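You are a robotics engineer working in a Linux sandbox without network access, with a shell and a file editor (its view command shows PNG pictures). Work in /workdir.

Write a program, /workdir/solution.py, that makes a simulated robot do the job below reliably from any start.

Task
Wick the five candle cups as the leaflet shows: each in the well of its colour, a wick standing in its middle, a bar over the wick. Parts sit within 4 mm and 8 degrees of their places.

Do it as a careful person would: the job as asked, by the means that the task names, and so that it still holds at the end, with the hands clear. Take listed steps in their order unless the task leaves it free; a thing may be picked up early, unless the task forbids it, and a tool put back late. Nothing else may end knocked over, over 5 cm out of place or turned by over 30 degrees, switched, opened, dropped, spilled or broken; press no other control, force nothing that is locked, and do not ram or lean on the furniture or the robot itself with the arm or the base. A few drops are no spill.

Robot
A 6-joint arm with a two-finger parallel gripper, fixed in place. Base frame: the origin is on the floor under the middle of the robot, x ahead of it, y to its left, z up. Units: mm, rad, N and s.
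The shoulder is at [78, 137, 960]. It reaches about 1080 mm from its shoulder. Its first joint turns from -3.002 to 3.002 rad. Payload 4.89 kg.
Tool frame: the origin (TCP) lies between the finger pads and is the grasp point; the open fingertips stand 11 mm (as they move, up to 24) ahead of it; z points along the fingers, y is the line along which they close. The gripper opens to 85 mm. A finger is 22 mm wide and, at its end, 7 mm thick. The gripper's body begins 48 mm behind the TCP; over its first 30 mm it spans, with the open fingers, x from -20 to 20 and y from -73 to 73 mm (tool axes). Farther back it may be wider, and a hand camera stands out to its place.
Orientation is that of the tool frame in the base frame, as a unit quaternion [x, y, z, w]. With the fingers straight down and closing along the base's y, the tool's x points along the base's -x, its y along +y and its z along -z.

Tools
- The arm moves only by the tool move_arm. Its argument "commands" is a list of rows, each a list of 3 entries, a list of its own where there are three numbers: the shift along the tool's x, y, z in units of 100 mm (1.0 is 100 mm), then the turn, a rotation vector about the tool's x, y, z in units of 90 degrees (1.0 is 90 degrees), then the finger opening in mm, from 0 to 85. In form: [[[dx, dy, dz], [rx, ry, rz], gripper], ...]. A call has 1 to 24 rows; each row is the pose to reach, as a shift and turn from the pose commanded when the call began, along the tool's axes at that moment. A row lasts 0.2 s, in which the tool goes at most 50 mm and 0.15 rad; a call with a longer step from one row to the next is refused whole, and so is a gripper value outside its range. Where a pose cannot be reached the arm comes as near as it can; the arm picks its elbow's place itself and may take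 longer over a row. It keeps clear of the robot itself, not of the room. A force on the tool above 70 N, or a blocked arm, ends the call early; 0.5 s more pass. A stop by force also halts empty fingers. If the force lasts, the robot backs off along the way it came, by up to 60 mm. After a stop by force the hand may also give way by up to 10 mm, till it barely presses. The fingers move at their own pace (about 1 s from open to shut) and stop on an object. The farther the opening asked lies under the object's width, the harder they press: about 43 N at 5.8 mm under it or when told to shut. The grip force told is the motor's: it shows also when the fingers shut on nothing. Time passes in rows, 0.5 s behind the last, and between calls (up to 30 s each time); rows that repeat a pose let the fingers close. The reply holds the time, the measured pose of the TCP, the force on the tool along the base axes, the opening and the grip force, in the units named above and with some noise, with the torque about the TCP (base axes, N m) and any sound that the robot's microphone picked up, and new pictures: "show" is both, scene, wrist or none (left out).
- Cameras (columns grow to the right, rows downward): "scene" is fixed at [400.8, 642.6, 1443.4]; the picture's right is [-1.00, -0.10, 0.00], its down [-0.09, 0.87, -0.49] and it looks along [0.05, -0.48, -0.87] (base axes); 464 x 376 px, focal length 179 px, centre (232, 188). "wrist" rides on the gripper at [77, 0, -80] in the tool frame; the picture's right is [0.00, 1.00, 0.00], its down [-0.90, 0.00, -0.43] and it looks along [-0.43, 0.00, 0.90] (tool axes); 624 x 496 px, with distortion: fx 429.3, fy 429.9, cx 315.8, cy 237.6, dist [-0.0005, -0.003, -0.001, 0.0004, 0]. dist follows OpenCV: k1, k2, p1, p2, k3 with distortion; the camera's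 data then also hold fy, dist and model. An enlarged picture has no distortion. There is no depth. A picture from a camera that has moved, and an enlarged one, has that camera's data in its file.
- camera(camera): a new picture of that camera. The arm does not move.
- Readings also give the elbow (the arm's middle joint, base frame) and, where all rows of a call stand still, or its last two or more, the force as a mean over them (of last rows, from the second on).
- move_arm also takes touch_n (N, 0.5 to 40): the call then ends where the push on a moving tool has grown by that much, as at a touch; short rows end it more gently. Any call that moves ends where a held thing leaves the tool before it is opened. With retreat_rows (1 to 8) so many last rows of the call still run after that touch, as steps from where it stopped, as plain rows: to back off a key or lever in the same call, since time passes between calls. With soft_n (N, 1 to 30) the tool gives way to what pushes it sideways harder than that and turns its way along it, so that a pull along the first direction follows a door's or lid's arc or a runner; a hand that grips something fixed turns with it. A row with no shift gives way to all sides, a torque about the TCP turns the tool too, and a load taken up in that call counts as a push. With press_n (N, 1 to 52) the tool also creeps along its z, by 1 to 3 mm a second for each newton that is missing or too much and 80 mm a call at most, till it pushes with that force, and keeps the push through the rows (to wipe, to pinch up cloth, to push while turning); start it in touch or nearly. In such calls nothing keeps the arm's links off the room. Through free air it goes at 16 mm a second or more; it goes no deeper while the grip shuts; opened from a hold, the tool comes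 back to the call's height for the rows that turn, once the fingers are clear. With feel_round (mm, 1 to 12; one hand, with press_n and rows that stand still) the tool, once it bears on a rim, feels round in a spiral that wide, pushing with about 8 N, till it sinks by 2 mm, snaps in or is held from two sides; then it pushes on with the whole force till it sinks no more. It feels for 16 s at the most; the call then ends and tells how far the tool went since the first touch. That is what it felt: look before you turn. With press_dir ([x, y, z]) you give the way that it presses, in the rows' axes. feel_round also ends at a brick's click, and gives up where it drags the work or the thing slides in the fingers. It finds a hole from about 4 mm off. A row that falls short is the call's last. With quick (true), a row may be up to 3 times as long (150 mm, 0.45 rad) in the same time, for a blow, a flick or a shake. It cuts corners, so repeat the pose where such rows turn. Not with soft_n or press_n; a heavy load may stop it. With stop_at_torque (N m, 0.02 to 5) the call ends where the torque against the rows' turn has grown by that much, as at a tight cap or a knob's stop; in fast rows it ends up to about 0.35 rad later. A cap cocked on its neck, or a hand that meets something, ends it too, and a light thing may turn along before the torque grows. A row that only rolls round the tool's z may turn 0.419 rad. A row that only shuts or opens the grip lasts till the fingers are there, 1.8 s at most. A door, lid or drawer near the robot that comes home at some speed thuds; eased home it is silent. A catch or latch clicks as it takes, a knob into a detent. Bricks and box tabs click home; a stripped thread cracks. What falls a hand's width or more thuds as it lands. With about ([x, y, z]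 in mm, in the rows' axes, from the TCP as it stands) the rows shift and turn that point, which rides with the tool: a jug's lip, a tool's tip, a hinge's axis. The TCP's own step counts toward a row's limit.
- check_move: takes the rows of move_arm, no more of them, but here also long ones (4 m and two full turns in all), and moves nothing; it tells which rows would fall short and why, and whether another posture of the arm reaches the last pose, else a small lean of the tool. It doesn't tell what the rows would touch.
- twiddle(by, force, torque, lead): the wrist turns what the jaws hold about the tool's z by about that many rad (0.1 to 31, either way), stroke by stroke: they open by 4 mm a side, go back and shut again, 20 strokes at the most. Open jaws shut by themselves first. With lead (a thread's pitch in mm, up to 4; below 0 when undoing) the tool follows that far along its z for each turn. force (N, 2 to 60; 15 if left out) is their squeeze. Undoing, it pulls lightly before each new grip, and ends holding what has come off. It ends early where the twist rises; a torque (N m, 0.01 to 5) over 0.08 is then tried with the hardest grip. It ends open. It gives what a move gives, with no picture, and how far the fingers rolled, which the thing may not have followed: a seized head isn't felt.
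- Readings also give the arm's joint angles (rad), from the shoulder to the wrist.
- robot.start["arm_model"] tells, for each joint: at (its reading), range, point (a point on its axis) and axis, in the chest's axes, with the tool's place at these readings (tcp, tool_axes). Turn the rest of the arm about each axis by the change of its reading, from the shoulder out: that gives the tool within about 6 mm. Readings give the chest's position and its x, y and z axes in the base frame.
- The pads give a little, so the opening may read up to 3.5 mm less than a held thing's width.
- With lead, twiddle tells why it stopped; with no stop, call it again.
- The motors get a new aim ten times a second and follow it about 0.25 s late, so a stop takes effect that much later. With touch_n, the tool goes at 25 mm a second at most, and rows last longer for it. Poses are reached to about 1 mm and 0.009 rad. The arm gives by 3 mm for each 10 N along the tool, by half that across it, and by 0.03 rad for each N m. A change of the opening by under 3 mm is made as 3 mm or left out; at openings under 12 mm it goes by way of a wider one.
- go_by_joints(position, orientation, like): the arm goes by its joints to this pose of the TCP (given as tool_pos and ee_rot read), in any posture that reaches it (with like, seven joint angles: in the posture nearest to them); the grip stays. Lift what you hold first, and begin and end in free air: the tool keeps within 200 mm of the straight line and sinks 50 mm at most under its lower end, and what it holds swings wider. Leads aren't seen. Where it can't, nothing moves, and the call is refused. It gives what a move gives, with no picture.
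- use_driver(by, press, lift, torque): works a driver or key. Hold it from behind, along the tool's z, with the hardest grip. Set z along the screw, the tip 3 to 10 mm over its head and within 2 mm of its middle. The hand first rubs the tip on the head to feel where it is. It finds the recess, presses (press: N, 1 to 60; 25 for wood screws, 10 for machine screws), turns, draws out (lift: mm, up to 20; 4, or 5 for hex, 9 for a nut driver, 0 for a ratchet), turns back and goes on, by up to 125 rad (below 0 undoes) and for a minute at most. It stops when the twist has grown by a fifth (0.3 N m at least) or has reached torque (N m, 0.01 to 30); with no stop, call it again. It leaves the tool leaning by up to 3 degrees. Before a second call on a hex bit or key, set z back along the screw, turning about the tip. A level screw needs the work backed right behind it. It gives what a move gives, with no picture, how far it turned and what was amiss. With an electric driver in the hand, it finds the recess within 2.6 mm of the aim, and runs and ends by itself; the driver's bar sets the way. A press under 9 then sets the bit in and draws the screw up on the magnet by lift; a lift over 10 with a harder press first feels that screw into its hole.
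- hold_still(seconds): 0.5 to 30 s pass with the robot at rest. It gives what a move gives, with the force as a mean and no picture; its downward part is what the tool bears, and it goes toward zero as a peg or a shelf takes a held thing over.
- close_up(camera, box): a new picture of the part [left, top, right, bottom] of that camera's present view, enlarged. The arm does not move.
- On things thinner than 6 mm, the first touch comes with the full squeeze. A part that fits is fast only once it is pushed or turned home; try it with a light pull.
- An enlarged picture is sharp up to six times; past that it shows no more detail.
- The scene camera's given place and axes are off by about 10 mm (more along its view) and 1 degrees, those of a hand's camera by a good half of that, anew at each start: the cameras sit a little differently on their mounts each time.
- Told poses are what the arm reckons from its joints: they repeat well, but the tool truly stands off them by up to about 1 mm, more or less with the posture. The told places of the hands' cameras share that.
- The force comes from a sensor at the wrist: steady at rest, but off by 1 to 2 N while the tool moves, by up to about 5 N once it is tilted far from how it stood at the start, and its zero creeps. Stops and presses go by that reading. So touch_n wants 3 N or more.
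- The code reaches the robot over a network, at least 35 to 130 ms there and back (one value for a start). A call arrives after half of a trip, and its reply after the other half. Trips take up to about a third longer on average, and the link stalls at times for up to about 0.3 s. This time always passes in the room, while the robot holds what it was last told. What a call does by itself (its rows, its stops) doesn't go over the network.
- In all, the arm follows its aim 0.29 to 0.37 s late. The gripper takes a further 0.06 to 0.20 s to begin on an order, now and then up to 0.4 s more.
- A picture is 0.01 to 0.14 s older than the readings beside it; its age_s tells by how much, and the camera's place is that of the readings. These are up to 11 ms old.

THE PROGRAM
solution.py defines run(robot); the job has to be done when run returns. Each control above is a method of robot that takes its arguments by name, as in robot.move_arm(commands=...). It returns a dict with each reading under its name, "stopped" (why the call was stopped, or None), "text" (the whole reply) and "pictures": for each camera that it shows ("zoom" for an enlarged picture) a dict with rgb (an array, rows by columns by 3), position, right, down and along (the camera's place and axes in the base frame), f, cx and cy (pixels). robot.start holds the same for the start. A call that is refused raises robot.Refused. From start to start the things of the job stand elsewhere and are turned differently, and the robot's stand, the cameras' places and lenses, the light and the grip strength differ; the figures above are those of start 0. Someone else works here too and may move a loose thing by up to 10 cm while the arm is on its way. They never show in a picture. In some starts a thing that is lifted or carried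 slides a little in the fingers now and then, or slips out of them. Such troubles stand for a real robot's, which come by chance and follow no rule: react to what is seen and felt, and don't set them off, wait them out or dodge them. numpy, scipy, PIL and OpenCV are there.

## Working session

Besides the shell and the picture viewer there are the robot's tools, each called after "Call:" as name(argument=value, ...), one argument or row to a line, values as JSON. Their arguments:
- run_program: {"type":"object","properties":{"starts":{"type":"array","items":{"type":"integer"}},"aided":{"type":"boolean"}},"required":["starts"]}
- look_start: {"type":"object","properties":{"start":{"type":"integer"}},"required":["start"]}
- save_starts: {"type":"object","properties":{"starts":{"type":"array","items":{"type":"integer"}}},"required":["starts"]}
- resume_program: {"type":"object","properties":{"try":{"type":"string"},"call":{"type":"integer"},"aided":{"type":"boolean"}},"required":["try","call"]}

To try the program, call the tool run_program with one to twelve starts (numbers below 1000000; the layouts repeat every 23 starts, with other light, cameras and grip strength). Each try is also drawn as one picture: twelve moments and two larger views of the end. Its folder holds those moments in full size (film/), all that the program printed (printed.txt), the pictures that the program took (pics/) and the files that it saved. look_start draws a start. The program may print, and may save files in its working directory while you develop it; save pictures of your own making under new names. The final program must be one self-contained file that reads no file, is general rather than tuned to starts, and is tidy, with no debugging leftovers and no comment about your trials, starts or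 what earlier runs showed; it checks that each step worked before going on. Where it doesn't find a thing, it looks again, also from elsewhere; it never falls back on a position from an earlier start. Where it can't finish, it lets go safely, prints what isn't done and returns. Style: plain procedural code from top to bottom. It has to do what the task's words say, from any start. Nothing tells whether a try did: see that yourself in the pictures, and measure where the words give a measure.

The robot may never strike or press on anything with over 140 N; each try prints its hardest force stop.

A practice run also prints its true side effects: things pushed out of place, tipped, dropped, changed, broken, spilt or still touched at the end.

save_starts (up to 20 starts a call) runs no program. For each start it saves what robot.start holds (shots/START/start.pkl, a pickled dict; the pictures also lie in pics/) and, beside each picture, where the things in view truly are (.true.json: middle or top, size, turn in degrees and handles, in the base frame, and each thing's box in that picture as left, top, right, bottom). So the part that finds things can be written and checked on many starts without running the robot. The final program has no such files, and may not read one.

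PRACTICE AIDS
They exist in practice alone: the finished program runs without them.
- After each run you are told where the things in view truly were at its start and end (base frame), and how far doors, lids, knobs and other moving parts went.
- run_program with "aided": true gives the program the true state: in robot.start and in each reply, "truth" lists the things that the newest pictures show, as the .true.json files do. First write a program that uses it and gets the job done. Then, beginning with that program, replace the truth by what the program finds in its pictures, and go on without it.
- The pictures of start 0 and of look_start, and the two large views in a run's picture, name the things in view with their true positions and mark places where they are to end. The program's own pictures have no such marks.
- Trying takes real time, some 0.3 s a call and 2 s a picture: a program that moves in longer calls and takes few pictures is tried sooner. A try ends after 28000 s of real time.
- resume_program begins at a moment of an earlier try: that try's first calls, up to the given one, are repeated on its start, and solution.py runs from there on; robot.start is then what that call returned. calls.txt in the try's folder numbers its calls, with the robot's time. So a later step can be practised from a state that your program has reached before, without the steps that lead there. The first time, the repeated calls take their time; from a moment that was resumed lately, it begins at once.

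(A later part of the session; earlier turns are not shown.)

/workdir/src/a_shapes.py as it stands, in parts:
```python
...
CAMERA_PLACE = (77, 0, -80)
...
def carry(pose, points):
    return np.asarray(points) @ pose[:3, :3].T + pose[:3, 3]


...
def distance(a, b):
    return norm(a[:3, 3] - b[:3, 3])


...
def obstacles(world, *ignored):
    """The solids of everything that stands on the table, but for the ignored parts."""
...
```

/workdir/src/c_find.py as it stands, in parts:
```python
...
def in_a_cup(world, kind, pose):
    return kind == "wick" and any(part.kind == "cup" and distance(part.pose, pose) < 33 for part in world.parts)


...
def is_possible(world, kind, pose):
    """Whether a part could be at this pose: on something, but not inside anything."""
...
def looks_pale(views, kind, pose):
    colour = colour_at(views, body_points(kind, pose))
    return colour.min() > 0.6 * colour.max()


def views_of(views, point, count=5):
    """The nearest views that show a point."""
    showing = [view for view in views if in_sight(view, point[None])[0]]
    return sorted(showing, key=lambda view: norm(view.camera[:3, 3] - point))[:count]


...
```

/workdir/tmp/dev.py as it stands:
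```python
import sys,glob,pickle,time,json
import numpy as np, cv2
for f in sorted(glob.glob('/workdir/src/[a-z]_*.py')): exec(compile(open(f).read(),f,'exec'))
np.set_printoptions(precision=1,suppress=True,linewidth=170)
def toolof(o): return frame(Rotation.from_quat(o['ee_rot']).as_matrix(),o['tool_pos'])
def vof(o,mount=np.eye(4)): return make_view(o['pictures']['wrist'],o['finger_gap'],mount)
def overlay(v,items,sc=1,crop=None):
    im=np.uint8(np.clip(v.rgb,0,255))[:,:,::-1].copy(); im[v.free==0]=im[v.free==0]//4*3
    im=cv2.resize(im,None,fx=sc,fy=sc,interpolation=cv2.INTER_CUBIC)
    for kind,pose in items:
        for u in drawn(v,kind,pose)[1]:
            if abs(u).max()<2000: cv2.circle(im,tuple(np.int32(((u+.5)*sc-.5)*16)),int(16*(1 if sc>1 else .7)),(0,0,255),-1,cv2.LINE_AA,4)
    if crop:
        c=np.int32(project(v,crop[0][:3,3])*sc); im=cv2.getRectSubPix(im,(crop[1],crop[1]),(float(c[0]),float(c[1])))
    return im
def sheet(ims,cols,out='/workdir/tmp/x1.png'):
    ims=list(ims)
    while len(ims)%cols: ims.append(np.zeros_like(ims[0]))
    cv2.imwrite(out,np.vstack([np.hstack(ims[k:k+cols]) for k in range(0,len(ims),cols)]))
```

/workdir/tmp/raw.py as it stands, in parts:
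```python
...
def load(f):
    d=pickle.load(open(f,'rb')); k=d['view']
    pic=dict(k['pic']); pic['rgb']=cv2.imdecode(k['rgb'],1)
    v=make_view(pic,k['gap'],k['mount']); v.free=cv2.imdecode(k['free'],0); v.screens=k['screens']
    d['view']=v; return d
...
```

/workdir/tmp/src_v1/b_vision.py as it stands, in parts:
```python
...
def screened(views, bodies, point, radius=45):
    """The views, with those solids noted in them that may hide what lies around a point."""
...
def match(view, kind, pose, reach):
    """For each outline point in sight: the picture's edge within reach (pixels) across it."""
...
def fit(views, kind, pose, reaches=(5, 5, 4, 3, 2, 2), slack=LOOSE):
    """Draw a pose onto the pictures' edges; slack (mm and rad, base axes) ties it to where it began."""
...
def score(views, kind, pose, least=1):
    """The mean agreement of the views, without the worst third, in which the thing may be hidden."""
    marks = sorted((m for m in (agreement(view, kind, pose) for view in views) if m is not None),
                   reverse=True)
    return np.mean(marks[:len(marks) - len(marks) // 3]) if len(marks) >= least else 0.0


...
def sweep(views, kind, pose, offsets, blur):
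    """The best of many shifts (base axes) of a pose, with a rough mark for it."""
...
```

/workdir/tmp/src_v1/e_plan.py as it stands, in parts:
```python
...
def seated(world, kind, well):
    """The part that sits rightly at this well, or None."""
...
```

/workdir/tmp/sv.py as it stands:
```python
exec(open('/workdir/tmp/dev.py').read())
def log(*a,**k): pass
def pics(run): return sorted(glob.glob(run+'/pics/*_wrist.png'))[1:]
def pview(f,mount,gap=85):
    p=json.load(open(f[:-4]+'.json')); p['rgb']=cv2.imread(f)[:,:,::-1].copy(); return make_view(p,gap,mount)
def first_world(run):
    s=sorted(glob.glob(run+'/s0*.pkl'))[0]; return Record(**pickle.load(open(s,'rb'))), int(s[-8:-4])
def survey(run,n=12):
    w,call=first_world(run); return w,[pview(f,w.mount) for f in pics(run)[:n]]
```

```bash
cd /workdir && cat runs/011_start29/log.txt | cut -c1-230 | head -150
```

```text
  12    39s jig [205.1 684.2 774. ] -0.010009151870666231 board [204.9 585.6 749. ] -0.03882000079593825 mount [-0.3  5.3 -2.9]
  12    39s parts: c1(108,418,772 t15 0.78) c4(126,550,776 t0 0.77) c3(-176,522,776 t0 0.75) c2(244,469,776 t0 0.75) c0(-107,520,776 t0 0.74) w(504,456,789 t0 0.78) w(444,456,789 t0 0.78) w(475,511,789 t0 0.75) w(415,511,789 t0 0.
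  12    39s pick cup [-107.3  520.1  776.5] tilt 0 -> well 0 0 cost 0 grip 52/70 lean 0
  13    72s     pick cup mark 0.75 d [ 0.3 -0.2  0. ] rot [0. 0. 0.] vs truth [-0.  -0.2  0.5] tilt 0/0
  15    77s   grip missed 0.3 gap 50.4 force 21 None
  16    80s     hold cup mark 0.65 d [-0.7  1.6 -1.3] rot [0.5 0.2 0. ] vs truth [-0.5  1.  -1.9] tilt 1/0
  16    80s     jig jig mark 0.92 d [-0.1  0.2  0. ] rot [0. 0. 0.] vs truth [-0.1  0.5 12. ] tilt 0/0
  18    84s   put missed -1.0 off [-0.3 -0. ] force [0.2, -0.9, 4.6] None
  20    88s     left cup mark 0.74 d [-0.  -0.4  0. ] rot [ 0.4 -0.2 -0. ] vs truth [ 0.   0.8 -0.4] tilt 0/0
  20    88s pick cup [109.  418.1 772.4] tilt 15 -> well 1 1 cost 2 grip 52/70 lean 0
  21    91s     pick cup mark 0.77 d [-0.3  0.1  0.1] rot [ 0.2  0.  -0. ] vs truth [-0.3  0.3 -0.5] tilt 15/15
  23    96s   grip missed -0.3 gap 51.9 force 26 None
  24   100s     hold cup mark 0.74 d [-0.  -0.  -0.9] rot [-0.1 -0.3  0. ] vs truth [-0.8  0.5 -1.3] tilt 1/0
  24   100s     jig jig mark 0.94 d [-0.2  0.   0. ] rot [0. 0. 0.] vs truth [-0.2  0.3 12. ] tilt 0/0
  26   104s   put missed -0.2 off [0.2 0.1] force [1.1, 0.0, 1.0] stopped in row 2: the force on the tool 
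  28   108s     left cup mark 0.75 d [-0.1 -0.1  0. ] rot [ 0.7 -0.  -0. ] vs truth [-0.   0.2 -0.4] tilt 1/0
  28   108s pick cup [245.  469.1 776.5] tilt 0 -> well 2 2 cost 0 grip 52/70 lean 0
  29   112s     pick cup mark 0.05 d [0.4 4.5 0. ] rot [0. 0. 0.] vs truth [-60.6  -4.4   0.5] tilt 0/0
  29   112s TROUBLE [245.2 469.  835.7] a cup isn't where it was
  33   121s stock cup [126.1 550.  776.5] -> [126.  550.3 776.5] tilt 0.0 mark 0.76
  33   121s stock cup [245.  469.1 776.5] -> [249.1 462.9 774.6] tilt 4.2 mark 0.06
  33   121s stock wick [505.  456.9 789. ] -> [505.3 456.7 789. ] tilt 0.0 mark 0.76
  33   121s stock wick [445.  456.9 789. ] -> [444.4 456.5 789. ] tilt 0.0 mark 0.77
  33   121s stock wick [415.  511.8 789. ] -> [414.6 511.6 789. ] tilt 0.0 mark 0.78
  33   121s stock bar [455.  570.7 762.1] -> [454.9 570.1 762.8] tilt 0.6 mark 0.72
  33   121s stock bar [455.1 620.4 762.2] -> [455.  620.  762.8] tilt 0.6 mark 0.73
  33   121s parts: c4(125,550,776 t0 0.76) c3(-176,522,776 t0 0.75) w(505,456,789 t0 0.76) w(444,456,789 t0 0.77) w(475,511,789 t0 0.75) w(414,511,789 t0 0.78) w(-166,544,774 t1 0.58) b(454,570,762 t0 0.72) b(454,620,762 t0 0.73) 
  33   121s pick cup [305.9 478.4 776.5] tilt 0 -> well 2 2 cost 0 grip 52/70 lean 0
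  34   125s     pick cup mark 0.69 d [-0.1  0.   0. ] rot [ 0.  0. -0.] vs truth [-0.2  0.4  0.5] tilt 0/0
  36   129s   grip missed 0.2 gap 50.8 force 26 None
  37   134s     hold cup mark 0.65 d [-0.5  0.6 -1. ] rot [ 0.2 -0.1 -0. ] vs truth [-0.1  0.4 -1.1] tilt 0/0
  37   134s     jig jig mark 0.92 d [-0.  -0.1  0. ] rot [ 0. -0.  0.] vs truth [ 0.   0.1 12. ] tilt 0/0
  39   137s   put missed -0.4 off [-0.6 -0.4] force [-0.2, -1.1, 6.2] None
  41   142s     left cup mark 0.72 d [-0.4 -0.5  0. ] rot [ 0.3 -0.  -0. ] vs truth [-0.3  0.7 -0.5] tilt 0/0
  41   142s pick cup [-176.9  522.2  776.5] tilt 0 -> well 3 3 cost 1 grip 52/70 lean 0
  42   147s     pick cup mark 0.73 d [-0.3  0.1  0. ] rot [ 0.  0. -0.] vs truth [-0.2  0.3  0.5] tilt 0/0
  44   151s   grip missed 0.3 gap 50.8 force 25 None
  46   158s     hold cup mark 0.63 d [-0.5  0.4 -1.8] rot [0.2 0.3 0. ] vs truth [-1.1  0.9 -2.2] tilt 0/1
  46   158s     jig jig mark 0.91 d [-0.2 -0.1  0. ] rot [ 0. -0.  0.] vs truth [-0.2  0.2 12. ] tilt 0/0
  48   162s   put missed 7.3 off [-0.5  0.2] force [-1.0, 0.5, -2.6] stopped in row 2: the force on the tool 
  50   165s     hold cup mark 0.58 d [ 0.5 -0.4  0.7] rot [0.5 0.5 0. ] vs truth [-0.7  0.1 -1.7] tilt 1/2
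  50   165s     jig jig mark 0.92 d [-0.1  0.1  0. ] rot [ 0. -0.  0.] vs truth [-0.1  0.3 12. ] tilt 0/0
  52   169s   put missed -0.6 off [0.6 0.1] force [0.4, -0.5, 4.5] None
  54   173s     left cup mark 0.75 d [0.2 0.8 0.1] rot [0.6 0.  0. ] vs truth [-0.7  1.1 -0.4] tilt 1/0
  54   173s pick cup [126.  550.3 776.5] tilt 0 -> well 4 4 cost 0 grip 52/70 lean 0
  55   176s     pick cup mark 0.76 d [-0.1 -0.4  0. ] rot [0. 0. 0.] vs truth [-0.2 -0.1  0.5] tilt 0/0
  57   181s   grip missed -0.4 gap 51.2 force 26 None
  58   185s     hold cup mark 0.74 d [ 0.5  0.4 -1.8] rot [ 0.  -0.4  0. ] vs truth [ 0.4  0.4 -0.8] tilt 0/0
  58   185s     jig jig mark 0.90 d [-0.1  0.2  0. ] rot [-0. -0.  0.] vs truth [-0.1  0.4 12. ] tilt 0/0
  60   188s   put missed -0.4 off [ 0.4 -0.3] force [-0.9, -1.9, 5.5] None
  62   193s     left cup mark 0.76 d [0.4 0.  0.1] rot [ 0.9 -0.2  0. ] vs truth [-0.6  0.2 -0.4] tilt 1/0
  66   204s stock cup [ 61.  691.8 789.6] -> [ 61.4 691.6 789.4] tilt 0.4 mark 0.70
  66   204s stock cup [133.  692.2 789.6] -> [133.  692.1 790.3] tilt 0.7 mark 0.81
  66   204s stock cup [204.7 691.7 789.5] -> [205.  691.6 790. ] tilt 0.7 mark 0.77
  66   204s stock cup [277.3 693.1 789.6] -> [277.6 692.5 790.5] tilt 0.9 mark 0.78
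  66   204s stock cup [349.4 692.2 789.6] -> [349.3 691.7 790.3] tilt 0.6 mark 0.86
  66   204s parts: w(505,456,789 t0 0.76) w(444,456,789 t0 0.77) w(475,511,789 t0 0.75) w(414,511,789 t0 0.78) w(-166,544,774 t1 0.58) b(454,570,762 t0 0.72) b(454,620,762 t0 0.73) b(555,570,762 t4 0.69) b(616,663,754 t0 0.66) b(4
  66   204s pick wick [414.6 511.6 789. ] tilt 0 -> well 0 0 cost 0 grip 3/21 lean 0
  67   208s     pick wick mark 0.86 d [0.2 0.6 0. ] rot [0. 0. 0.] vs truth [-0.2  0.2  0. ] tilt 0/0
  69   212s   grip missed 0.5 gap 3.2 force 39 None
  70   216s     hold wick mark 0.85 d [0.1 0.1 0. ] rot [ 0.2 -0.4  0. ] vs truth [-0.3 -0.1 -0.7] tilt 8/8
  70   216s     target cup mark 0.71 d [ 0.3 -0.8  0. ] rot [ 0. -0. -0.] vs truth [ 0.3  0.5 -0.5] tilt 0/0
  72   221s   put missed 1.1 off [-0.3  0.3] force [0.6, -0.5, 0.9] stopped in row 4: the force on the tool 
  73   223s   slid off [0.6 0.1 0.1] force [0.9, -0.4, -0.1] None
  75   226s      in cup: standing 0.81 leaning 0.83 tilt 3
  75   226s     left wick mark 0.81 d [ 0.6  0.3 -0. ] rot [0. 0. 0.] vs truth [-0.3  0.6 -0.5] tilt 0/0
  75   226s pick wick [475.1 511.9 789. ] tilt 0 -> well 1 1 cost 0 grip 3/21 lean 0
  76   230s     pick wick mark 0.85 d [-0.3 -0.2  0. ] rot [0. 0. 0.] vs truth [-0.3 -0.3  0. ] tilt 0/0
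  78   234s   grip missed 0.4 gap 3.2 force 38 None
  79   239s     hold wick mark 0.81 d [ 0.1 -0.2  0. ] rot [ 0.2 -0.2  0. ] vs truth [-0.3 -0.2 -0. ] tilt 8/8
  79   239s     target cup mark 0.64 d [-0.7 -0.1  0. ] rot [0. 0. 0.] vs truth [-0.6  0.2 -0.5] tilt 0/0
  81   244s   put missed 1.6 off [ 0.2 -0.2] force [0.6, 0.1, 1.1] stopped in row 4: the force on the tool 
  82   245s   slid off [ 0.3  0.1 -0.1] force [0.5, -1.6, -0.1] None
  84   249s      in cup: standing 0.83 leaning 0.77 tilt 3
  84   249s     left wick mark 0.83 d [ 0.3  1.4 -0. ] rot [0. 0. 0.] vs truth [ 0.3  0.7 -0.5] tilt 0/0
  84   249s pick wick [444.4 456.5 789. ] tilt 0 -> well 2 2 cost 0 grip 3/21 lean 0
  85   253s     pick wick mark 0.85 d [0.3 0.5 0. ] rot [0. 0. 0.] vs truth [-0.3 -0.   0. ] tilt 0/0
  87   256s   grip missed 0.3 gap 3.2 force 39 None
  88   260s     hold wick mark 0.80 d [ 0.1 -0.4 -0. ] rot [ 0.1 -0.1  0. ] vs truth [-0.2 -0.1  0.1] tilt 8/8
  88   260s     target cup mark 0.71 d [-0.4 -0.8  0. ] rot [0. 0. 0.] vs truth [-0.4  0.4 -0.5] tilt 0/0
  90   265s   put missed 3.1 off [0.2 0.5] force [0.5, -0.3, 1.0] stopped in row 4: the force on the tool 
  91   267s   slid off [-0.1 -0.7  0. ] force [1.1, -1.3, -0.2] None
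  93   271s      in cup: standing 0.86 leaning 0.86 tilt 1
  93   271s     left wick mark 0.86 d [-0.2  0.8 -0. ] rot [0. 0. 0.] vs truth [-0.1  0.  -0.5] tilt 0/0
  93   271s pick wick [505.3 456.7 789. ] tilt 0 -> well 3 3 cost 0 grip 3/21 lean 0
  94   274s     pick wick mark 0.83 d [-0.3  0.5  0. ] rot [ 0.   0.  -0.1] vs truth [0.  0.2 0. ] tilt 0/0
  96   278s   grip missed -0.1 gap 3.2 force 39 None
  97   282s     hold wick mark 0.78 d [ 0.  -0.3 -0. ] rot [ 0.1 -0.2 -0. ] vs truth [ 0.1 -0.2 -0.1] tilt 8/8
  97   282s     target cup mark 0.59 d [0.4 0.1 0. ] rot [0. 0. 0.] vs truth [-0.5  0.3 -0.5] tilt 0/0
  99   287s   put missed 1.4 off [ 0.4 -0.1] force [0.6, -0.2, 1.0] stopped in row 4: the force on the tool 
 100   289s   slid off [-0.3  0.2 -0.1] force [1.5, -1.7, -0.1] None
 102   292s      in cup: standing 0.84 leaning 0.82 tilt 3
 102   292s     left wick mark 0.84 d [ 0.1  1.6 -0. ] rot [ 0. -0.  0.] vs truth [ 0.1 -0.1 -0.5] tilt 0/0
 102   292s pick wick [-166.7  544.6  774.6] tilt 1 -> well 4 4 cost 0 grip 3/21 lean 1
 103   296s     pick wick mark 0.02 d [-1.4 -0.7  0. ] rot [ 1.5 -0.3 -0. ] 
 103   296s TROUBLE [-165.8  545.2  854.1] a wick isn't where it was
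 107   306s stock wick [-166.7  544.6  774.6] -> [-168.6  541.6  772.4] tilt 0.7 mark 0.01
 107   306s parts: b(454,570,762 t0 0.72) b(454,620,762 t0 0.73) b(555,570,762 t4 0.69) b(616,663,754 t0 0.66) b(494,689,756 t90 0.57) c0(61,691,789 t0 0.70) c1(132,692,790 t0 0.81) c2(205,691,789 t0 0.77) c3(277,692,790 t0 0.78) 
 120   342s stock cup [ 61.4 691.6 789.4] -> [ 61.6 691.8 789.7] tilt 0.4 mark 0.63
 120   342s stock cup [133.  692.1 790.3] -> [133.2 693.  790.2] tilt 0.7 mark 0.78
 120   342s stock cup [205.  691.6 790. ] -> [204.9 692.1 790.1] tilt 0.5 mark 0.73
 120   342s stock cup [277.6 692.5 790.5] -> [277.2 693.2 790.3] tilt 0.8 mark 0.77
 120   342s stock cup [349.3 691.7 790.3] -> [349.4 692.  789.4] tilt 0.4 mark 0.79
 120   342s stock wick [ 61.7 692.6 808.5] -> [ 61.5 692.8 808.9] tilt 0.4 mark 0.81
 120   342s stock wick [133.3 693.7 808.5] -> [133.4 693.1 809.3] tilt 0.1 mark 0.76
 120   342s stock wick [204.9 693.  808.5] -> [204.7 692.5 809.8] tilt 0.1 mark 0.83
 120   342s stock wick [277.1 693.9 808.5] -> [277.1 693.4 811.1] tilt 0.9 mark 0.68
 120   342s stock bar [454.9 570.1 762.8] -> [455.  570.5 762.3] tilt 3.7 mark 0.72
 120   342s stock bar [455.  620.  762.8] -> [455.  621.3 762.5] tilt 11.9 mark 0.66
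 120   342s stock bar [555.1 570.7 762.1] -> [555.1 570.8 762.2] tilt 6.0 mark 0.67
 120   342s stock bar [616.2 663.4 754.2] -> [616.1 663.1 754.4] tilt 0.7 mark 0.67
 120   342s stock bar [495.  689.4 756.7] -> [494.9 689.5 756.3] tilt 90.1 mark 0.58
 120   342s parts: b(455,570,762 t3 0.72) b(455,621,762 t11 0.66) b(555,570,762 t5 0.67) b(616,663,754 t0 0.67) b(494,689,756 t90 0.58) c0(61,691,789 t0 0.63) c1(133,692,790 t0 0.78) c2(204,692,790 t0 0.73) c3(277,693,790 t0 0.77)
 120   342s pick wick [341.6 674.1 806.8] tilt 26 -> well 4 4 cost 3 grip 3/21 lean 11
 121   352s     pick wick mark 0.27 d [3.9 0.1 0. ] rot [-0.6 -0.2 -0. ] vs truth [ 68.6 -19.8  -2.2] tilt 26/0
 121   352s TROUBLE [333.6 658.6 883.4] a wick isn't where it was
 125   360s stock cup [204.9 692.1 790.1] -> [204.9 691.9 790.5] tilt 0.4 mark 0.73
 125   360s stock cup [277.2 693.2 790.3] -> [277.3 692.9 790.9] tilt 1.0 mark 0.75
 125   360s stock cup [349.4 692.  789.4] -> [349.3 691.8 789.9] tilt 0.7 mark 0.83
 125   360s stock wick [204.7 692.5 809.8] -> [204.8 692.5 810.5] tilt 0.2 mark 0.78
 125   360s stock wick [277.1 693.4 811.1] -> [276.9 693.2 810.2] tilt 0.2 mark 0.83
 125   360s stock wick [341.6 674.1 806.8] -> [343.1 674.2 805.2] tilt 25.7 mark 0.47
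 125   360s stock bar [455.  570.5 762.3] -> [455.  570.2 762.3] tilt 1.6 mark 0.74
 125   360s stock bar [455.  621.3 762.5] -> [455.1 620.6 762.1] tilt 4.3 mark 0.68
 125   360s stock bar [616.1 663.1 754.4] -> [618.1 663.4 753. ] tilt 3.8 mark 0.67
 125   360s stock bar [494.9 689.5 756.3] -> [494.4 689.2 757.3] tilt 88.0 mark 0.56
 125   360s parts: b(454,570,762 t1 0.74) b(455,620,762 t4 0.68) b(555,570,762 t5 0.67) b(618,663,753 t3 0.67) b(494,689,757 t88 0.56) c0(61,691,789 t0 0.63) c1(133,692,790 t0 0.78) c2(204,691,790 t0 0.73) c3(277,692,790 t0 0.75) 
 139   395s stock cup [133.2 693.  790.2] -> [133.1 693.2 789.8] tilt 1.0 mark 0.76
 139   395s stock cup [204.9 691.9 790.5] -> [206.  692.1 789.2] tilt 1.8 mark 0.57
 139   395s stock cup [277.3 692.9 790.9] -> [277.5 693.1 790.1] tilt 0.6 mark 0.76
 139   395s stock cup [349.3 691.8 789.9] -> [349.7 691.7 789.6] tilt 0.6 mark 0.80
 139   395s stock wick [133.4 693.1 809.3] -> [133.2 692.9 808.5] tilt 0.6 mark 0.68
 139   395s stock wick [204.8 692.5 810.5] -> [204.7 692.4 809.8] tilt 0.3 mark 0.71
 139   395s stock wick [276.9 693.2 810.2] -> [277.5 693.3 812.3] tilt 0.6 mark 0.75
 139   395s stock bar [455.  570.2 762.3] -> [455.1 570.1 762.3] tilt 1.1 mark 0.81
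 139   395s stock bar [455.1 620.6 762.1] -> [455.2 621.1 762. ] tilt 8.8 mark 0.82
 139   395s stock bar [555.1 570.8 762.2] -> [555.  570.4 762.1] tilt 2.4 mark 0.78
 139   395s stock bar [618.1 663.4 753. ] -> [616.7 663.5 754.2] tilt 4.3 mark 0.67
 139   395s stock bar [494.4 689.2 757.3] -> [495.1 689.6 756.3] tilt 88.9 mark 0.63
 139   395s parts: b(455,570,762 t1 0.81) b(455,621,761 t8 0.82) b(555,570,762 t2 0.78) b(616,663,754 t4 0.67) b(495,689,756 t88 0.63) c0(61,691,789 t0 0.63) c1(133,693,789 t0 0.76) c2(206,692,789 t1 0.57) c3(277,693,790 t0 0.76) 
 139   395s pick wick [277.5 693.3 812.3] tilt 0 -> well 3 3 cost 0 grip 3/21 lean 0
 140   403s     pick wick mark 0.85 d [-0.1 -1.2 -0. ] rot [ 0.6  0.6 -0. ] vs truth [ 0.3 -1.9  3.3] tilt 0/0
 142   407s   grip missed -0.2 gap 3.2 force 39 None
 143   410s     hold wick mark 0.78 d [ 0.  -0.3 -0.1] rot [-0.1 -0.7  0. ] vs truth [-0.2 -0.8  3.7] tilt 7/9
 143   410s     target cup mark 0.60 d [0.1 0.7 0. ] rot [ 0. -0.  0.] vs truth [ 0.2 -0.1 -0.5] tilt 0/0
 145   414s   put missed 4.9 off [ 0.1 -0.4] force [0.9, 0.5, 1.0] stopped in row 4: the force on the tool 
 146   416s   slid off [ 0.3 -0.   0. ] force [0.6, -1.6, 0.5] None
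 148   420s      in cup: standing 0.87 leaning 0.87 tilt 1
 148   420s     left wick mark 0.87 d [ 0.1  1.5 -0. ] rot [-0.  0.  0.] vs truth [ 0.1 -0.3 -0.5] tilt 0/0
 148   420s pick wick [335.1 336.7 780. ] tilt 0 -> well 4 4 cost 0 grip 3/21 lean 0
```

```bash
cd /workdir && grep -n 'pick bar\|TROUBLE\|parts:' runs/011_start37/log.txt | sed 's/c[0-4]([^)]*) *//g; s/w([^)]*) *//g' | cut -c1-220 | head -50; head -1 runs/011_start37/log.txt; cat tmp/lst.py; cat tmp/t12.py
```

```text
2:  12    40s parts: b(285,563,754 t1 0.74) b(356,620,762 t1 0.71) b(461,732,751 t8 0.65) b(483,593,761 t11 0.64)
28:  40   136s TROUBLE [-189.4  398.1  917.4] stopped in row 5: the held thing left the tool; the commanded pose is now the measured one
29:  45   142s parts: b(285,563,754 t1 0.74) b(356,620,762 t1 0.71) b(461,732,751 t8 0.65) b(483,593,761 t11 0.64) 
32:  46   153s TROUBLE [-173.5  407.6  838.5] a cup isn't where it was
34:  50   160s parts: b(285,563,754 t1 0.74) b(356,620,762 t1 0.71) b(461,732,751 t8 0.65) b(483,593,761 t11 0.64) 
57:  71   220s parts: b(286,562,754 t1 0.67) b(356,620,762 t1 0.71) b(461,732,751 t8 0.65) b(483,593,761 t11 0.64) b(-11,727,790 t66 0.54)
114: 120   349s parts: b(286,562,754 t1 0.67) b(356,620,762 t1 0.71) b(461,732,751 t8 0.65) b(483,593,761 t11 0.64) b(-9,724,786 t63 0.68) 
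115: 120   349s TROUBLE [   8.1  647.  1002.1] no way to hold a bar
125: 124   363s parts: b(286,562,754 t1 0.67) b(356,620,762 t1 0.71) b(461,732,751 t8 0.65) b(483,593,761 t11 0.64) b(0,723,781 t69 0.55) 
126: 124   363s pick bar [356.1 620.2 762.6] tilt 1 -> well 0 0 cost 2 grip 16/34 lean 1
127: 126   373s     pick bar mark 0.70 d [-0.3 -0.2  0.1] rot [-2.3 -0.3 -0.2] vs truth [ 0.8 -0.  -0.3] tilt 0/0
136: 133   390s pick bar [286.1 562.8 754.5] tilt 1 -> well 1 1 cost 0 grip 16/34 lean 1
137: 134   394s     pick bar mark 0.76 d [0.  0.3 0.1] rot [-1.5  0.6 -0.5] vs truth [ 1.1  0.1 -0.4] tilt 2/0
149: 142   411s pick bar [483.3 593.3 761.1] tilt 11 -> well 2 2 cost 6 grip 66/84 lean 11
150: 143   416s     pick bar mark 0.83 d [0.  0.1 0.2] rot [-0.9  0.3 -0.1] vs truth [ 0.3  0.4 -0.7] tilt 11/11
159: 151   436s pick bar [461.3 732.  751.1] tilt 8 -> well 4 4 cost 4 grip 16/34 lean 8
160: 153   444s     pick bar mark 0.74 d [0.  0.1 0. ] rot [-1.8  0.  -0.1] vs truth [ 1.3  0.2 -0.9] tilt 10/11
179: 164   470s parts: b(0,723,781 t69 0.55) b(-37,692,820 t1 0.79) b(34,692,819 t0 0.69) b(106,691,819 t0 0.74) b(250,692,819 t1 0.71)
180: 164   470s TROUBLE [   8.2  646.9 1001.1] no way to hold a bar
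190: 168   485s parts: b(-37,692,819 t0 0.75) b(34,692,819 t1 0.77) b(106,691,819 t1 0.85) b(250,692,819 t1 0.71)
201: 172   503s parts: b(-37,692,819 t1 0.78) b(34,692,819 t0 0.68) b(106,691,819 t0 0.77) b(250,692,819 t1 0.73)
212: 185   553s parts: b(-37,692,819 t0 0.81) b(34,692,819 t0 0.72) b(106,691,819 t0 0.73) b(250,692,819 t0 0.72) b(-9,729,782 t62 0.74)
224: 189   580s parts: b(-37,692,819 t1 0.78) b(34,692,819 t0 0.69) b(106,691,819 t0 0.75) b(250,692,819 t1 0.69) b(-12,727,781 t63 0.69)
  12    40s jig [106.1 684.2 774.4] -0.03862483144184753 board [105.9 585.5 749.4] -0.045117816939917475 mount [-4.1  1.  -8.1]
import pickle,json,numpy as np
for i in range(26):
    s=pickle.load(open(f'shots/{i}/start.pkl','rb'))
    th={}
    for c in ('scene','wrist'):
        for t in json.load(open(f'shots/{i}/pics/000_{c}.true.json'))['things']:
            if 'size' not in t: print('   ODD',t); continue
            th[(t['name'],tuple(t['centre']))]=t
    sc=s['pictures']['scene']
    print(i,'tool',s['tool_pos'],'sh',np.round(np.array(s['arm_model']['point'][0])+s['chest position']),'cam',sc['position'],sc['f'],sc['rgb'].shape, 'w',s['pictures']['wrist']['f'],s['pictures']['wrist']['rgb'].shape)
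    for n in sorted(set(k[0] for k in th)):
        L=[t for k,t in th.items() if k[0]==n]
        print('   ',n[:8],set(tuple(t['size']) for t in L),' '.join('%d,%d,%d/%d'%(*t['centre'],t['yaw'])+('/t%d'%t['tilt'] if t['tilt'] else '') for t in L))
exec(open('/workdir/tmp/sv.py').read())
run=sys.argv[1]; P=np.array(eval(sys.argv[2]),float)
w,vs=survey(run); w.parts=[p for p in w.parts if p.kind!='bar']; bodies=obstacles(w)
for k,(g,o) in enumerate(bar_seeds(w,vs)):
    c=g[0][:3,3]
    if norm(c[:2]-P[:2])<35:
        near=screened(views_of(vs,c),bodies,c)
        pose,mark=best_fit(near,'bar',g,o,1.2,tries=4,least=2)
        print(k,c,heading(g[0][:3,0]),len(near),'->',pose[:3,3],'tilt %.0f'%angle(pose[:3,2],Z),'%.2f'%mark,looks_pale(near,'bar',pose),is_possible(w,'bar',pose),[agreement(v,'bar',pose) for v in near])
        sw=sorted(((sweep(near,'bar',x,o,1.2),i) for i,x in enumerate(g)),key=lambda p:-p[0][1])
        for (p,m),i in sw[:9]:
            q=fit(near,'bar',p,(4.4,3.4,4,3,3,2,2)); print('    ',i,'%.3f'%m,q[:3,3],'t%.0f'%angle(q[:3,2],Z),'%.2f'%score(near,'bar',q,2))
print('seeds',k+1)
```

```bash
cd /workdir && python tmp/lst.py 2>&1 | cut -c1-260 | head -60
```

```text
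0 tool [555.8, 68.8, 1065.2] sh [ 60.   0. 960.] cam [ 400.8  642.6 1443.4] 178.7 (376, 464, 3) w 429.3 (496, 624, 3)
    candle c {(52.0, 52.0, 55.0)} 72,578,776/-108 94,417,773/-155/t15 210,570,776/0 318,415,772/144/t14 449,454,776/-80
    centring {(66.0, 16.0, 12.0)} 654,581,763/0 755,570,763/0 639,709,755/5 764,715,753/-106/t5 655,670,763/0
    pouring  {(370.0, 96.0, 26.0)} 405,684,762/0
    tabbed w {(20.0, 20.0, 80.0)} 645,457,789/0 604,503,789/-145 675,512,789/0
1 tool [194.9, 407.9, 994.8] sh [ 60.   0. 960.] cam [ 221.5  503.4 1442. ] 214.8 (376, 464, 3) w 429.3 (496, 624, 3)
    candle c {(52.0, 52.0, 55.0)} 221,555,776/161 -10,526,776/90 22,636,776/47 -64,644,776/-156 331,521,776/52
    centring {(66.0, 16.0, 12.0)} 536,611,763/28 675,626,763/24 636,753,755/-7 635,686,763/176/t14 563,757,755/71
    pouring  {(370.0, 96.0, 26.0)} 301,719,762/-179
    tabbed w {(20.0, 20.0, 80.0)} 439,431,780/-19 545,507,789/0 605,507,789/0 515,562,789/0 575,562,789/0
2 tool [76.6, 590.4, 1015.8] sh [ 60.   0. 960.] cam [ 395.   503.2 1281.8] 155.5 (376, 464, 3) w 429.3 (496, 624, 3)
    candle c {(52.0, 52.0, 55.0)} -128,659,776/52 249,527,776/41 39,614,776/-146 18,503,776/-31 -164,554,776/-72
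    centring {(66.0, 16.0, 12.0)} 458,610,763/0 558,611,763/0 458,660,763/0 540,742,755/-21 469,761,752/-112/t6
    pouring  {(370.0, 96.0, 26.0)} 208,723,762/0
    tabbed w {(20.0, 20.0, 80.0)} 421,442,780/-171 438,499,789/64 509,497,789/0 419,552,789/0 479,552,789/0
3 tool [439.1, 283.7, 1034.7] sh [ 60.   0. 960.] cam [ 219.9  646.4 1442.1] 181.0 (376, 464, 3) w 429.3 (496, 624, 3)
    candle c {(52.0, 52.0, 55.0)} -23,447,776/81 -61,572,776/-63 -169,564,776/39 -137,476,776/-119 173,475,776/165
    centring {(66.0, 16.0, 12.0)} 428,585,761/48/t13 555,570,763/0 490,735,752/-145/t11 555,608,763/-165 455,670,763/0
    pouring  {(370.0, 96.0, 26.0)} 205,684,762/0
    tabbed w {(20.0, 20.0, 80.0)} 445,457,789/0 533,456,789/147 415,512,789/0 475,512,789/0
4 tool [263.1, 586.3, 1003.5] sh [ 60.   0. 960.] cam [ 392.3 -487.4 1452.6] 178.8 (376, 464, 3) w 429.3 (496, 624, 3)
    candle c {(52.0, 52.0, 55.0)} -80,467,776/3 -192,429,776/125 218,445,776/172 -180,606,776/-104 -9,563,776/129
    centring {(66.0, 16.0, 12.0)} 436,560,763/0 536,560,763/0 436,610,763/0 573,673,755/100 498,713,755/-147
    pouring  {(370.0, 96.0, 26.0)} 186,674,762/0
    tabbed w {(20.0, 20.0, 80.0)} 345,433,789/-43 426,447,789/0 486,447,789/0 396,502,789/0 456,502,789/0
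5 tool [539.2, 204.3, 1049.6] sh [ 60.  -0. 960.] cam [  54.6  643.3 1282.8] 155.5 (376, 464, 3) w 429.3 (496, 624, 3)
    candle c {(52.0, 52.0, 55.0)} -47,563,776/-170 -179,518,776/143 8,441,776/106 -160,423,774/-165/t20 158,490,776/77
    centring {(66.0, 16.0, 12.0)} 455,570,763/0 555,570,763/0 455,620,763/0 624,636,752/-33/t7 487,681,761/153/t10
    pouring  {(370.0, 96.0, 26.0)} 205,684,762/0
    tabbed w {(20.0, 20.0, 80.0)} 445,457,789/0 505,457,789/0
6 tool [337.8, 471.9, 1061.5] sh [ 60.   0. 960.] cam [  51.3  504.2 1281.2] 155.5 (376, 464, 3) w 429.3 (496, 624, 3)
    candle c {(52.0, 52.0, 55.0)} -107,520,776/86 109,418,773/152/t15 245,469,776/173 -177,522,776/1 126,550,776/120
    centring {(66.0, 16.0, 12.0)} 455,570,763/0 555,570,763/0 455,620,763/0 616,663,755/-59 495,689,757/-53/t90
    pouring  {(370.0, 96.0, 26.0)} 205,684,762/0
    tabbed w {(20.0, 20.0, 80.0)} 335,337,780/-160 445,457,789/0 505,457,789/0 415,512,789/0 475,512,789/0
   ODD {'name': 'blue t-shirt', 'centre': [-222.0, 360.0, 777.0], 'corners': [[-132.0, 408.0, 748.0], [-205.0, 464.0, 794.0], [-327.0, 359.0, 770.0], [-232.0, 239.0, 749.0]], 'top_z': 851.0, 'own_corners': [[-180.0, 342.0, 748.0], [-246.0, 347.0, 747.0], [-313
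   ODD {'name': 'blue t-shirt', 'centre': [-222.0, 360.0, 777.0], 'corners': [[-132.0, 408.0, 748.0], [-205.0, 464.0, 794.0], [-327.0, 359.0, 770.0], [-232.0, 239.0, 749.0]], 'top_z': 851.0, 'own_corners': [[-180.0, 342.0, 748.0], [-246.0, 347.0, 747.0], [-313
7 tool [16.3, 630.9, 1030.0] sh [ 60.   0. 960.] cam [  47.4 -485.4 1454. ] 187.6 (376, 464, 3) w 429.3 (496, 624, 3)
    candle b {(860.0, 300.0, 21.0)} 355,585,750/0
    candle c {(52.0, 52.0, 55.0)} 46,613,776/3 280,480,776/-27 214,582,776/95 33,463,776/-60 134,444,776/98
    candle l {(420.0, 193.0, 265.0)} 355,845,873/0
    centring {(66.0, 16.0, 12.0)} 605,570,763/0 705,570,763/0 728,717,755/-170 630,623,762/-10/t12
    pouring  {(370.0, 96.0, 26.0)} 355,684,762/0
    tabbed w {(20.0, 20.0, 80.0)} 476,378,746/23/t96
8 tool [540.8, 146.9, 1076.4] sh [ 60.  -0. 960.] cam [ 398.   644.7 1441.6] 179.4 (376, 464, 3) w 429.3 (496, 624, 3)
    candle c {(52.0, 52.0, 55.0)} -60,554,776/-97 133,558,776/-132 273,521,776/146 15,485,776/0 43,566,776/126
    centring {(66.0, 16.0, 12.0)} 555,570,763/0 655,570,763/0 555,620,763/0 655,620,763/0 644,739,751/157/t10
    pouring  {(370.0, 96.0, 26.0)} 305,684,762/0
    tabbed w {(20.0, 20.0, 80.0)} 532,472,789/80 632,450,789/134
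9 tool [121.1, 634.5, 1061.0] sh [ 60.  -0. 960.] cam [ 397.2  647.7 1281.1] 155.5 (376, 464, 3) w 429.3 (496, 624, 3)
    candle c {(52.0, 52.0, 55.0)} -9,568,776/88 142,485,776/-156 -102,437,776/81 -5,471,776/-145 -147,598,776/-78
    centring {(66.0, 16.0, 12.0)} 455,570,763/0 555,570,763/0 455,620,763/0 582,711,757/116/t90 465,733,755/-12
    pouring  {(370.0, 96.0, 26.0)} 205,684,762/0
    tabbed w {(20.0, 20.0, 80.0)} 376,374,780/42 445,457,789/0 531,451,789/-20 415,512,789/0 475,512,789/0
10 tool [199.8, 576.8, 1069.0] sh [ 60.  -0. 960.] cam [  53.8 -489.8 1446.3] 206.4 (376, 464, 3) w 429.3 (496, 624, 3)
    candle c {(52.0, 52.0, 55.0)} 4,622,776/171 359,567,776/-60 278,557,776/75 42,516,776/-154 149,496,776/72
    centring {(66.0, 16.0, 12.0)} 605,620,763/0 705,620,763/0 678,793,751/114/t8 758,753,755/-147 637,696,761/-28/t10
    pouring  {(370.0, 96.0, 26.0)} 355,734,762/0
    tabbed w {(20.0, 20.0, 80.0)} 512,494,789/57 595,507,789/0 655,507,789/0 565,562,789/0 625,562,789/0
11 tool [392.6, 320.6, 1083.5] sh [ 60.   0. 960.] cam [  54.1  644.3 1442.3] 174.7 (376, 464, 3) w 429.3 (496, 624, 3)
```

```bash
cd /workdir && ls runs/011_start37 | grep stock; python - <<'E'
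import cv2
im=cv2.imread('runs/011_start37/d0185_stock.jpg'); print(im.shape)
cv2.imwrite('tmp/x1.png',cv2.resize(im[496*2:],None,fx=.8,fy=.8,interpolation=cv2.INTER_AREA))
E
```

```text
d0012_stock.jpg
d0045_stock.jpg
d0050_stock.jpg
d0071_stock.jpg
d0120_stock.jpg
d0124_stock.jpg
d0164_stock.jpg
d0168_stock.jpg
d0172_stock.jpg
d0185_stock.jpg
d0189_stock.jpg
(2480, 1872, 3)
```

View /workdir/tmp/x1.png

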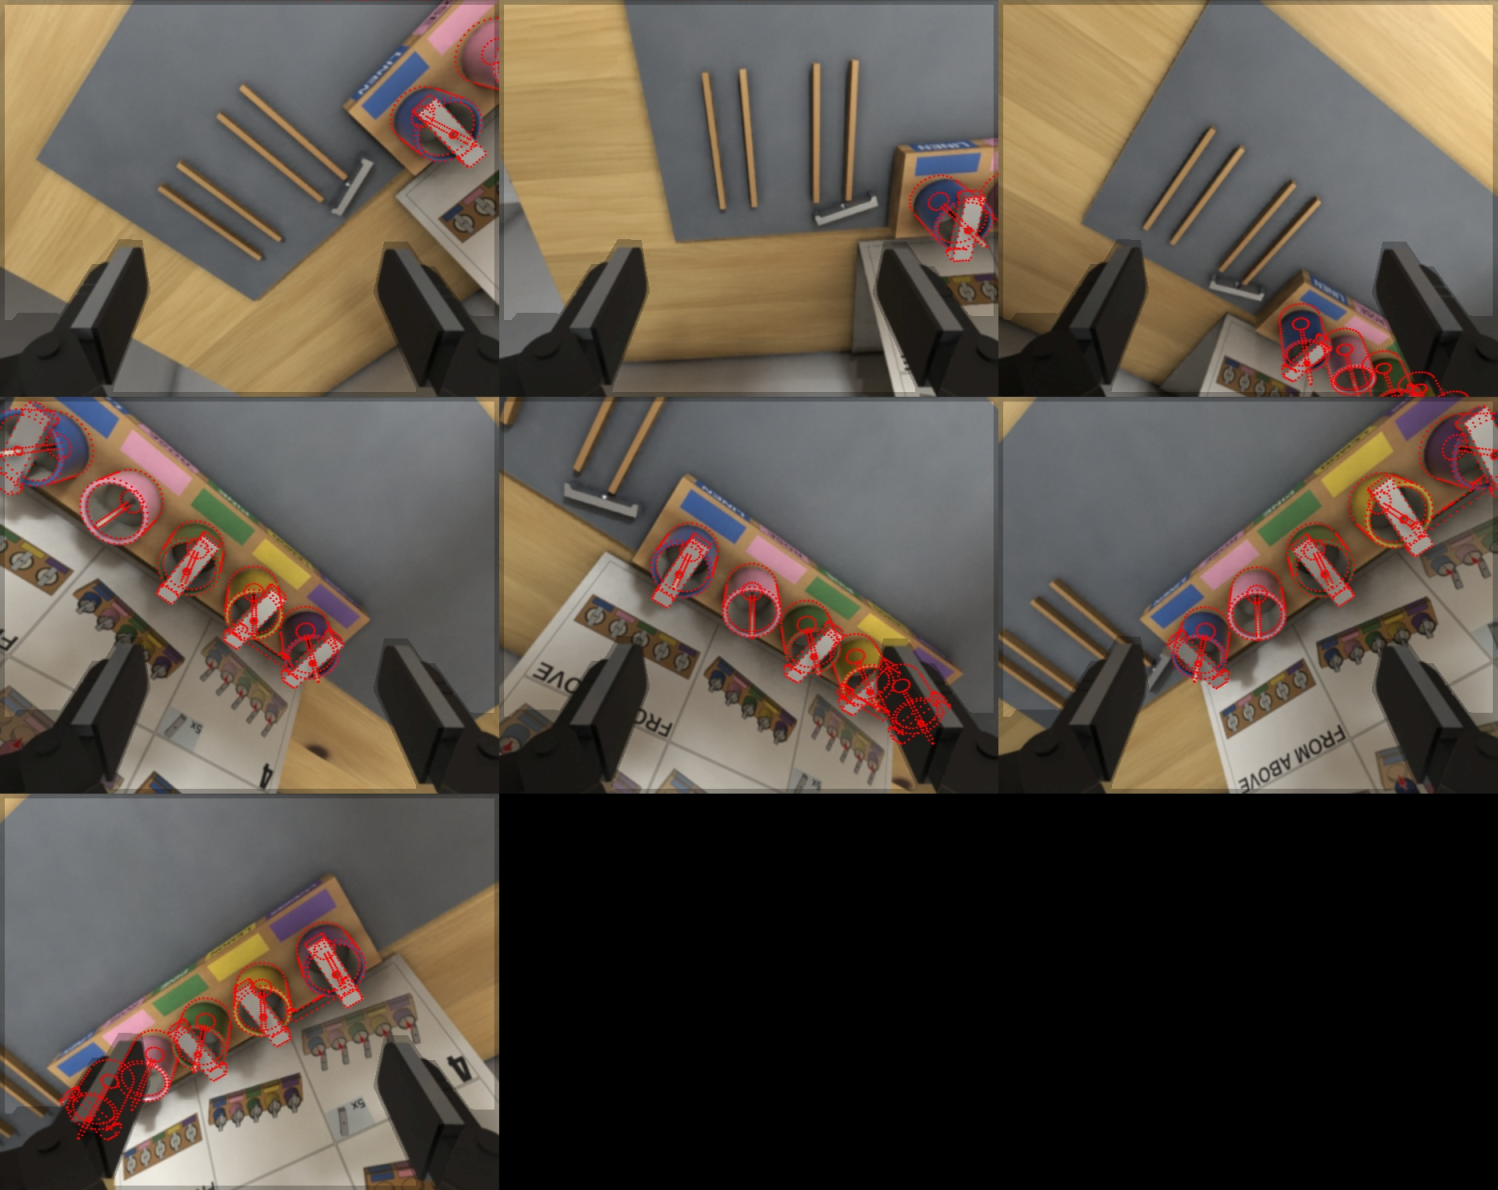

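```bash
cd /workdir && ls runs/011_start37/pics | head -20; ls runs/011_start37/pics | wc -l; head -20 runs/011_start37/calls.txt | cut -c1-150; cat runs/011_start37/pics/020_wrist.json; ls runs/011_start37 | grep -v '^d0' 
```

```text
000_scene.json
000_scene.png
000_wrist.json
000_wrist.png
001_wrist.json
001_wrist.png
003_wrist.json
003_wrist.png
004_wrist.json
004_wrist.png
006_wrist.json
006_wrist.png
007_wrist.json
007_wrist.png
009_wrist.json
009_wrist.png
010_wrist.json
010_wrist.png
012_wrist.json
012_wrist.png
212
1 5.0 s move_arm
2 8.9 s move_arm
3 14.0 s move_arm
4 17.9 s move_arm
5 20.9 s move_arm
6 23.4 s move_arm
7 27.1 s move_arm
8 30.2 s move_arm
9 32.8 s move_arm
10 35.1 s move_arm
11 37.8 s move_arm
12 40.4 s move_arm
13 72.1 s move_arm
14 74.4 s move_arm
15 76.8 s move_arm
16 80.8 s move_arm
17 82.6 s move_arm
18 84.4 s move_arm
19 86.3 s move_arm
20 88.9 s move_arm
calls.txt
film
film.png
log.txt
pics
printed.txt
s0012.pkl
s0045.pkl
s0050.pkl
s0071.pkl
s0120.pkl
s0124.pkl
s0164.pkl
s0168.pkl
s0172.pkl
s0185.pkl
s0189.pkl
solution.pycat: runs/011_start37/pics/020_wrist.json: No such file or directory
```

```bash
cd /workdir && cat runs/011_start37/pics/003_wrist.json; echo; cat > tmp/stocks.py <<'E'
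exec(open('/workdir/tmp/sv.py').read())
def stocks(run):
    """(call, world after, picture files) for each stock event"""
    fs=pics(run); pos=[np.array(json.load(open(f[:-4]+'.json'))['position']) for f in fs]
    at=0
    for s in sorted(glob.glob(run+'/s0*.pkl')):
        w=Record(**pickle.load(open(s,'rb'))); call=int(s[-8:-4])
        im=cv2.imread(run+'/d%04d_stock.jpg'%call)
        n=sum(im[r:r+496,c:c+624].mean()>3 for r in range(0,im.shape[0],496) for c in range(0,im.shape[1],624))
        eye=carry(w.tool,CAMERA_PLACE)
        ks=[k for k in range(at,len(fs)) if norm(pos[k]-eye)<0.3]
        if not ks: continue
        k=ks[0]; at=k+1
        yield call,w,fs[k-n+1:k+1]
E
python - <<'E'
exec(open('/workdir/tmp/stocks.py').read())
for run in sorted(glob.glob('runs/01[01]_*')):
    print(run,[(c,len(f),w.held is not None) for c,w,f in stocks(run)])
E
```

```text
{"position": [-27.2, 566.8, 1065.8], "right": [-0.4998, 0.8661, 0.0011], "down": [0.7839, 0.4518, 0.4259], "along": [0.3684, 0.2137, -0.9047], "f": 429.3, "cx": 315.8, "cy": 237.6, "fy": 429.9, "dist": [-0.0005, -0.003, -0.001, 0.0004, 0], "model": "radial", "age_s": 0.039}
runs/010_start1 [(12, 12, False), (53, 3, False), (110, 4, False), (158, 3, False), (163, 3, False), (183, 4, False), (188, 3, False), (192, 4, False), (196, 4, False), (201, 3, False), (205, 4, False), (209, 4, False)]
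runs/010_start12 [(12, 12, False), (100, 3, False), (113, 4, False), (134, 3, True), (168, 4, False)]
runs/010_start14 [(12, 12, False), (79, 3, False), (97, 3, False), (115, 3, False), (128, 4, False), (148, 3, False), (187, 13, False), (200, 4, False), (211, 3, False), (216, 3, False), (239, 3, True), (244, 3, True), (249, 3, True), (257, 3, False)]
runs/010_start2 [(12, 12, False), (101, 4, False), (109, 3, True), (123, 3, True), (137, 3, True), (147, 3, False), (170, 4, False), (175, 3, False), (180, 3, False), (185, 3, False), (190, 3, False), (195, 3, False), (200, 3, False), (213, 13, False), (227, 14, False), (232, 3, False), (245, 13, False), (256, 3, False)]
runs/010_start20 [(12, 12, False), (102, 3, False), (114, 3, False), (127, 4, False), (171, 4, False), (185, 4, False), (190, 3, False), (205, 4, False)]
runs/010_start4 [(12, 12, False), (49, 13, False), (114, 4, False), (128, 3, True), (135, 3, False), (150, 3, False), (170, 3, True), (175, 3, True), (217, 3, True), (239, 3, True), (250, 4, False)]
runs/011_start10 [(12, 12, False), (56, 4, False), (105, 4, False), (153, 4, False)]
runs/011_start23 [(12, 12, False), (57, 4, False), (107, 4, False), (155, 3, False), (167, 4, False)]
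runs/011_start26 [(12, 12, False), (56, 4, False), (105, 4, False), (153, 4, False)]
runs/011_start29 [(12, 12, False), (33, 3, False), (66, 4, False), (107, 3, False), (120, 13, False), (125, 3, False), (139, 14, False), (161, 4, False), (191, 3, False), (204, 4, False), (222, 3, False), (226, 3, False), (241, 3, False), (245, 3, False), (263, 3, False), (267, 3, False), (282, 3, False), (286, 3, False), (304, 3, False), (308, 3, False), (323, 3, False), (327, 3, False)]
runs/011_start37 [(12, 12, False), (45, 3, False), (50, 3, False), (71, 4, False), (120, 4, False), (124, 3, False), (164, 4, False), (168, 3, False), (172, 4, False), (185, 13, False), (189, 4, False)]
runs/011_start5 [(12, 12, False), (56, 4, False), (105, 4, False), (152, 4, False)]
runs/011_start7 [(12, 12, False), (56, 4, False), (104, 3, False), (117, 4, False), (155, 3, False), (175, 4, False)]
runs/011_start9 [(12, 12, False), (56, 4, False), (105, 4, False), (142, 3, False), (154, 3, False), (166, 4, False), (180, 4, False), (192, 4, False)]
```

```bash
cd /workdir && cat > tmp/t20.py <<'E'
exec(open('/workdir/tmp/stocks.py').read())
cv2.setNumThreads(1)
part=int(sys.argv[1]); out=[]
jobs=[(run,c) for run in sorted(glob.glob('runs/01[01]_*'))[part::2] for c in [0]]
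for run,_ in jobs:
    n3=0
    for call,w,fs in stocks(run):
        if w.held: continue
        if len(fs)==3:
            n3+=1
            if n3>3: continue
        vs=[pview(f,w.mount) for f in fs]
        for kind in ('wick','bar'):
            done=[seated(w,kind,k) for k in range(5)]
            w2=Record(**vars(w)); w2.parts=[p for p in w.parts if p.kind!=kind or any(p is d for d in done)]
            bodies=obstacles(w2); t0=time.time()
            for guesses,offsets in {"wick":wick_seeds,"bar":bar_seeds}[kind](w2,vs):
                near=screened(views_of(vs,guesses[0][:3,3]),bodies,guesses[0][:3,3])
                if len(near)<2: continue
                swept=sorted((sweep(near,kind,g,offsets,1.2) for g in guesses),key=lambda p:-p[1])
                poses=[fit(near,kind,p,(4.4,3.4,4,3,3,2,2)) for p,_ in swept[:9]]
                marks=[score(near,kind,p,2) for p in poses]
                k=int(np.argmax(marks)); pose=poses[k]
                if marks[k]<0.42 or not looks_pale(near,kind,pose) or not is_possible(w2,kind,pose): continue
                if any(distance(pose,p.pose)<13 for p in w2.parts if p.kind==kind): continue
                det=[]
                for v in near:
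                    m=match(v,kind,pose,3)
                    if m: det.append(dict(share=m.share,local=carry(inv(pose),m.points),w=m.weight,off=m.offset,nrm=m.normals,d=distance(v.camera,pose)))
                known=min([distance(pose,p.pose) for p in w.parts if p.kind==kind]+[999])
                out.append(dict(run=run,call=call,nv=len(fs),kind=kind,pose=pose,marks=marks,rough=[s[1] for s in swept[:9]],det=det,known=known,incup=in_a_cup(w2,kind,pose),board=w.board))
            print(run,call,kind,'%.0f'%(time.time()-t0),flush=True)
    pickle.dump(out,open('tmp/cand%d.pkl'%part,'wb'))
E
export OMP_NUM_THREADS=1 OPENBLAS_NUM_THREADS=1; (nohup python tmp/t20.py 0 > tmp/c0.log 2>&1 &); (nohup python tmp/t20.py 1 > tmp/c1.log 2>&1 &); sleep 5; cat > tmp/t21.py <<'E'
exec(open('/workdir/tmp/sv.py').read())
import matplotlib
E
python - <<'E'
exec(open('/workdir/tmp/sv.py').read())
# where do the parts start, in board coordinates?
P={'candle cup':[],'tabbed wick':[],'centring bar':[]}
for i in range(23):
    th={}
    for c in ('scene','wrist'):
        for t in json.load(open(f'shots/{i}/pics/000_{c}.true.json'))['things']:
            if 'size' in t: th[(t['name'],tuple(t['centre']))]=t
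    J=[t for k,t in th.items() if k[0]=='pouring jig'][0]['centre']
    for k,t in th.items():
        if k[0] in P: P[k[0]].append((t['centre'][0]-J[0],t['centre'][1]-J[1]+99))
    print(i,J,end='; ')
for k,v in P.items(): v=np.array(v); print(k,len(v),v.min(0),v.max(0))
pickle.dump(P,open('tmp/spots.pkl','wb'))
E
```

```text
0 [405.0, 684.0, 762.0]; 1 [301.0, 719.0, 762.0]; 2 [208.0, 723.0, 762.0]; 3 [205.0, 684.0, 762.0]; 4 [186.0, 674.0, 762.0]; 5 [205.0, 684.0, 762.0]; 6 [205.0, 684.0, 762.0]; 7 [355.0, 684.0, 762.0]; 8 [305.0, 684.0, 762.0]; 9 [205.0, 684.0, 762.0]; 10 [355.0, 734.0, 762.0]; 11 [129.0, 669.0, 762.0]; 12 [255.0, 684.0, 762.0]; 13 [264.0, 763.0, 762.0]; 14 [105.0, 684.0, 762.0]; 15 [255.0, 684.0, 762.0]; 16 [255.0, 671.0, 762.0]; 17 [354.0, 675.0, 762.0]; 18 [255.0, 684.0, 762.0]; 19 [105.0, 684.0, 762.0]; 20 [405.0, 684.0, 762.0]; 21 [305.0, 734.0, 762.0]; 22 [391.0, 730.0, 762.0]; candle cup 115 [-388. -170.] [50. 64.]
tabbed wick 98 [  62. -248.] [328. -58.]
centring bar 112 [180. -34.] [419. 158.]
```

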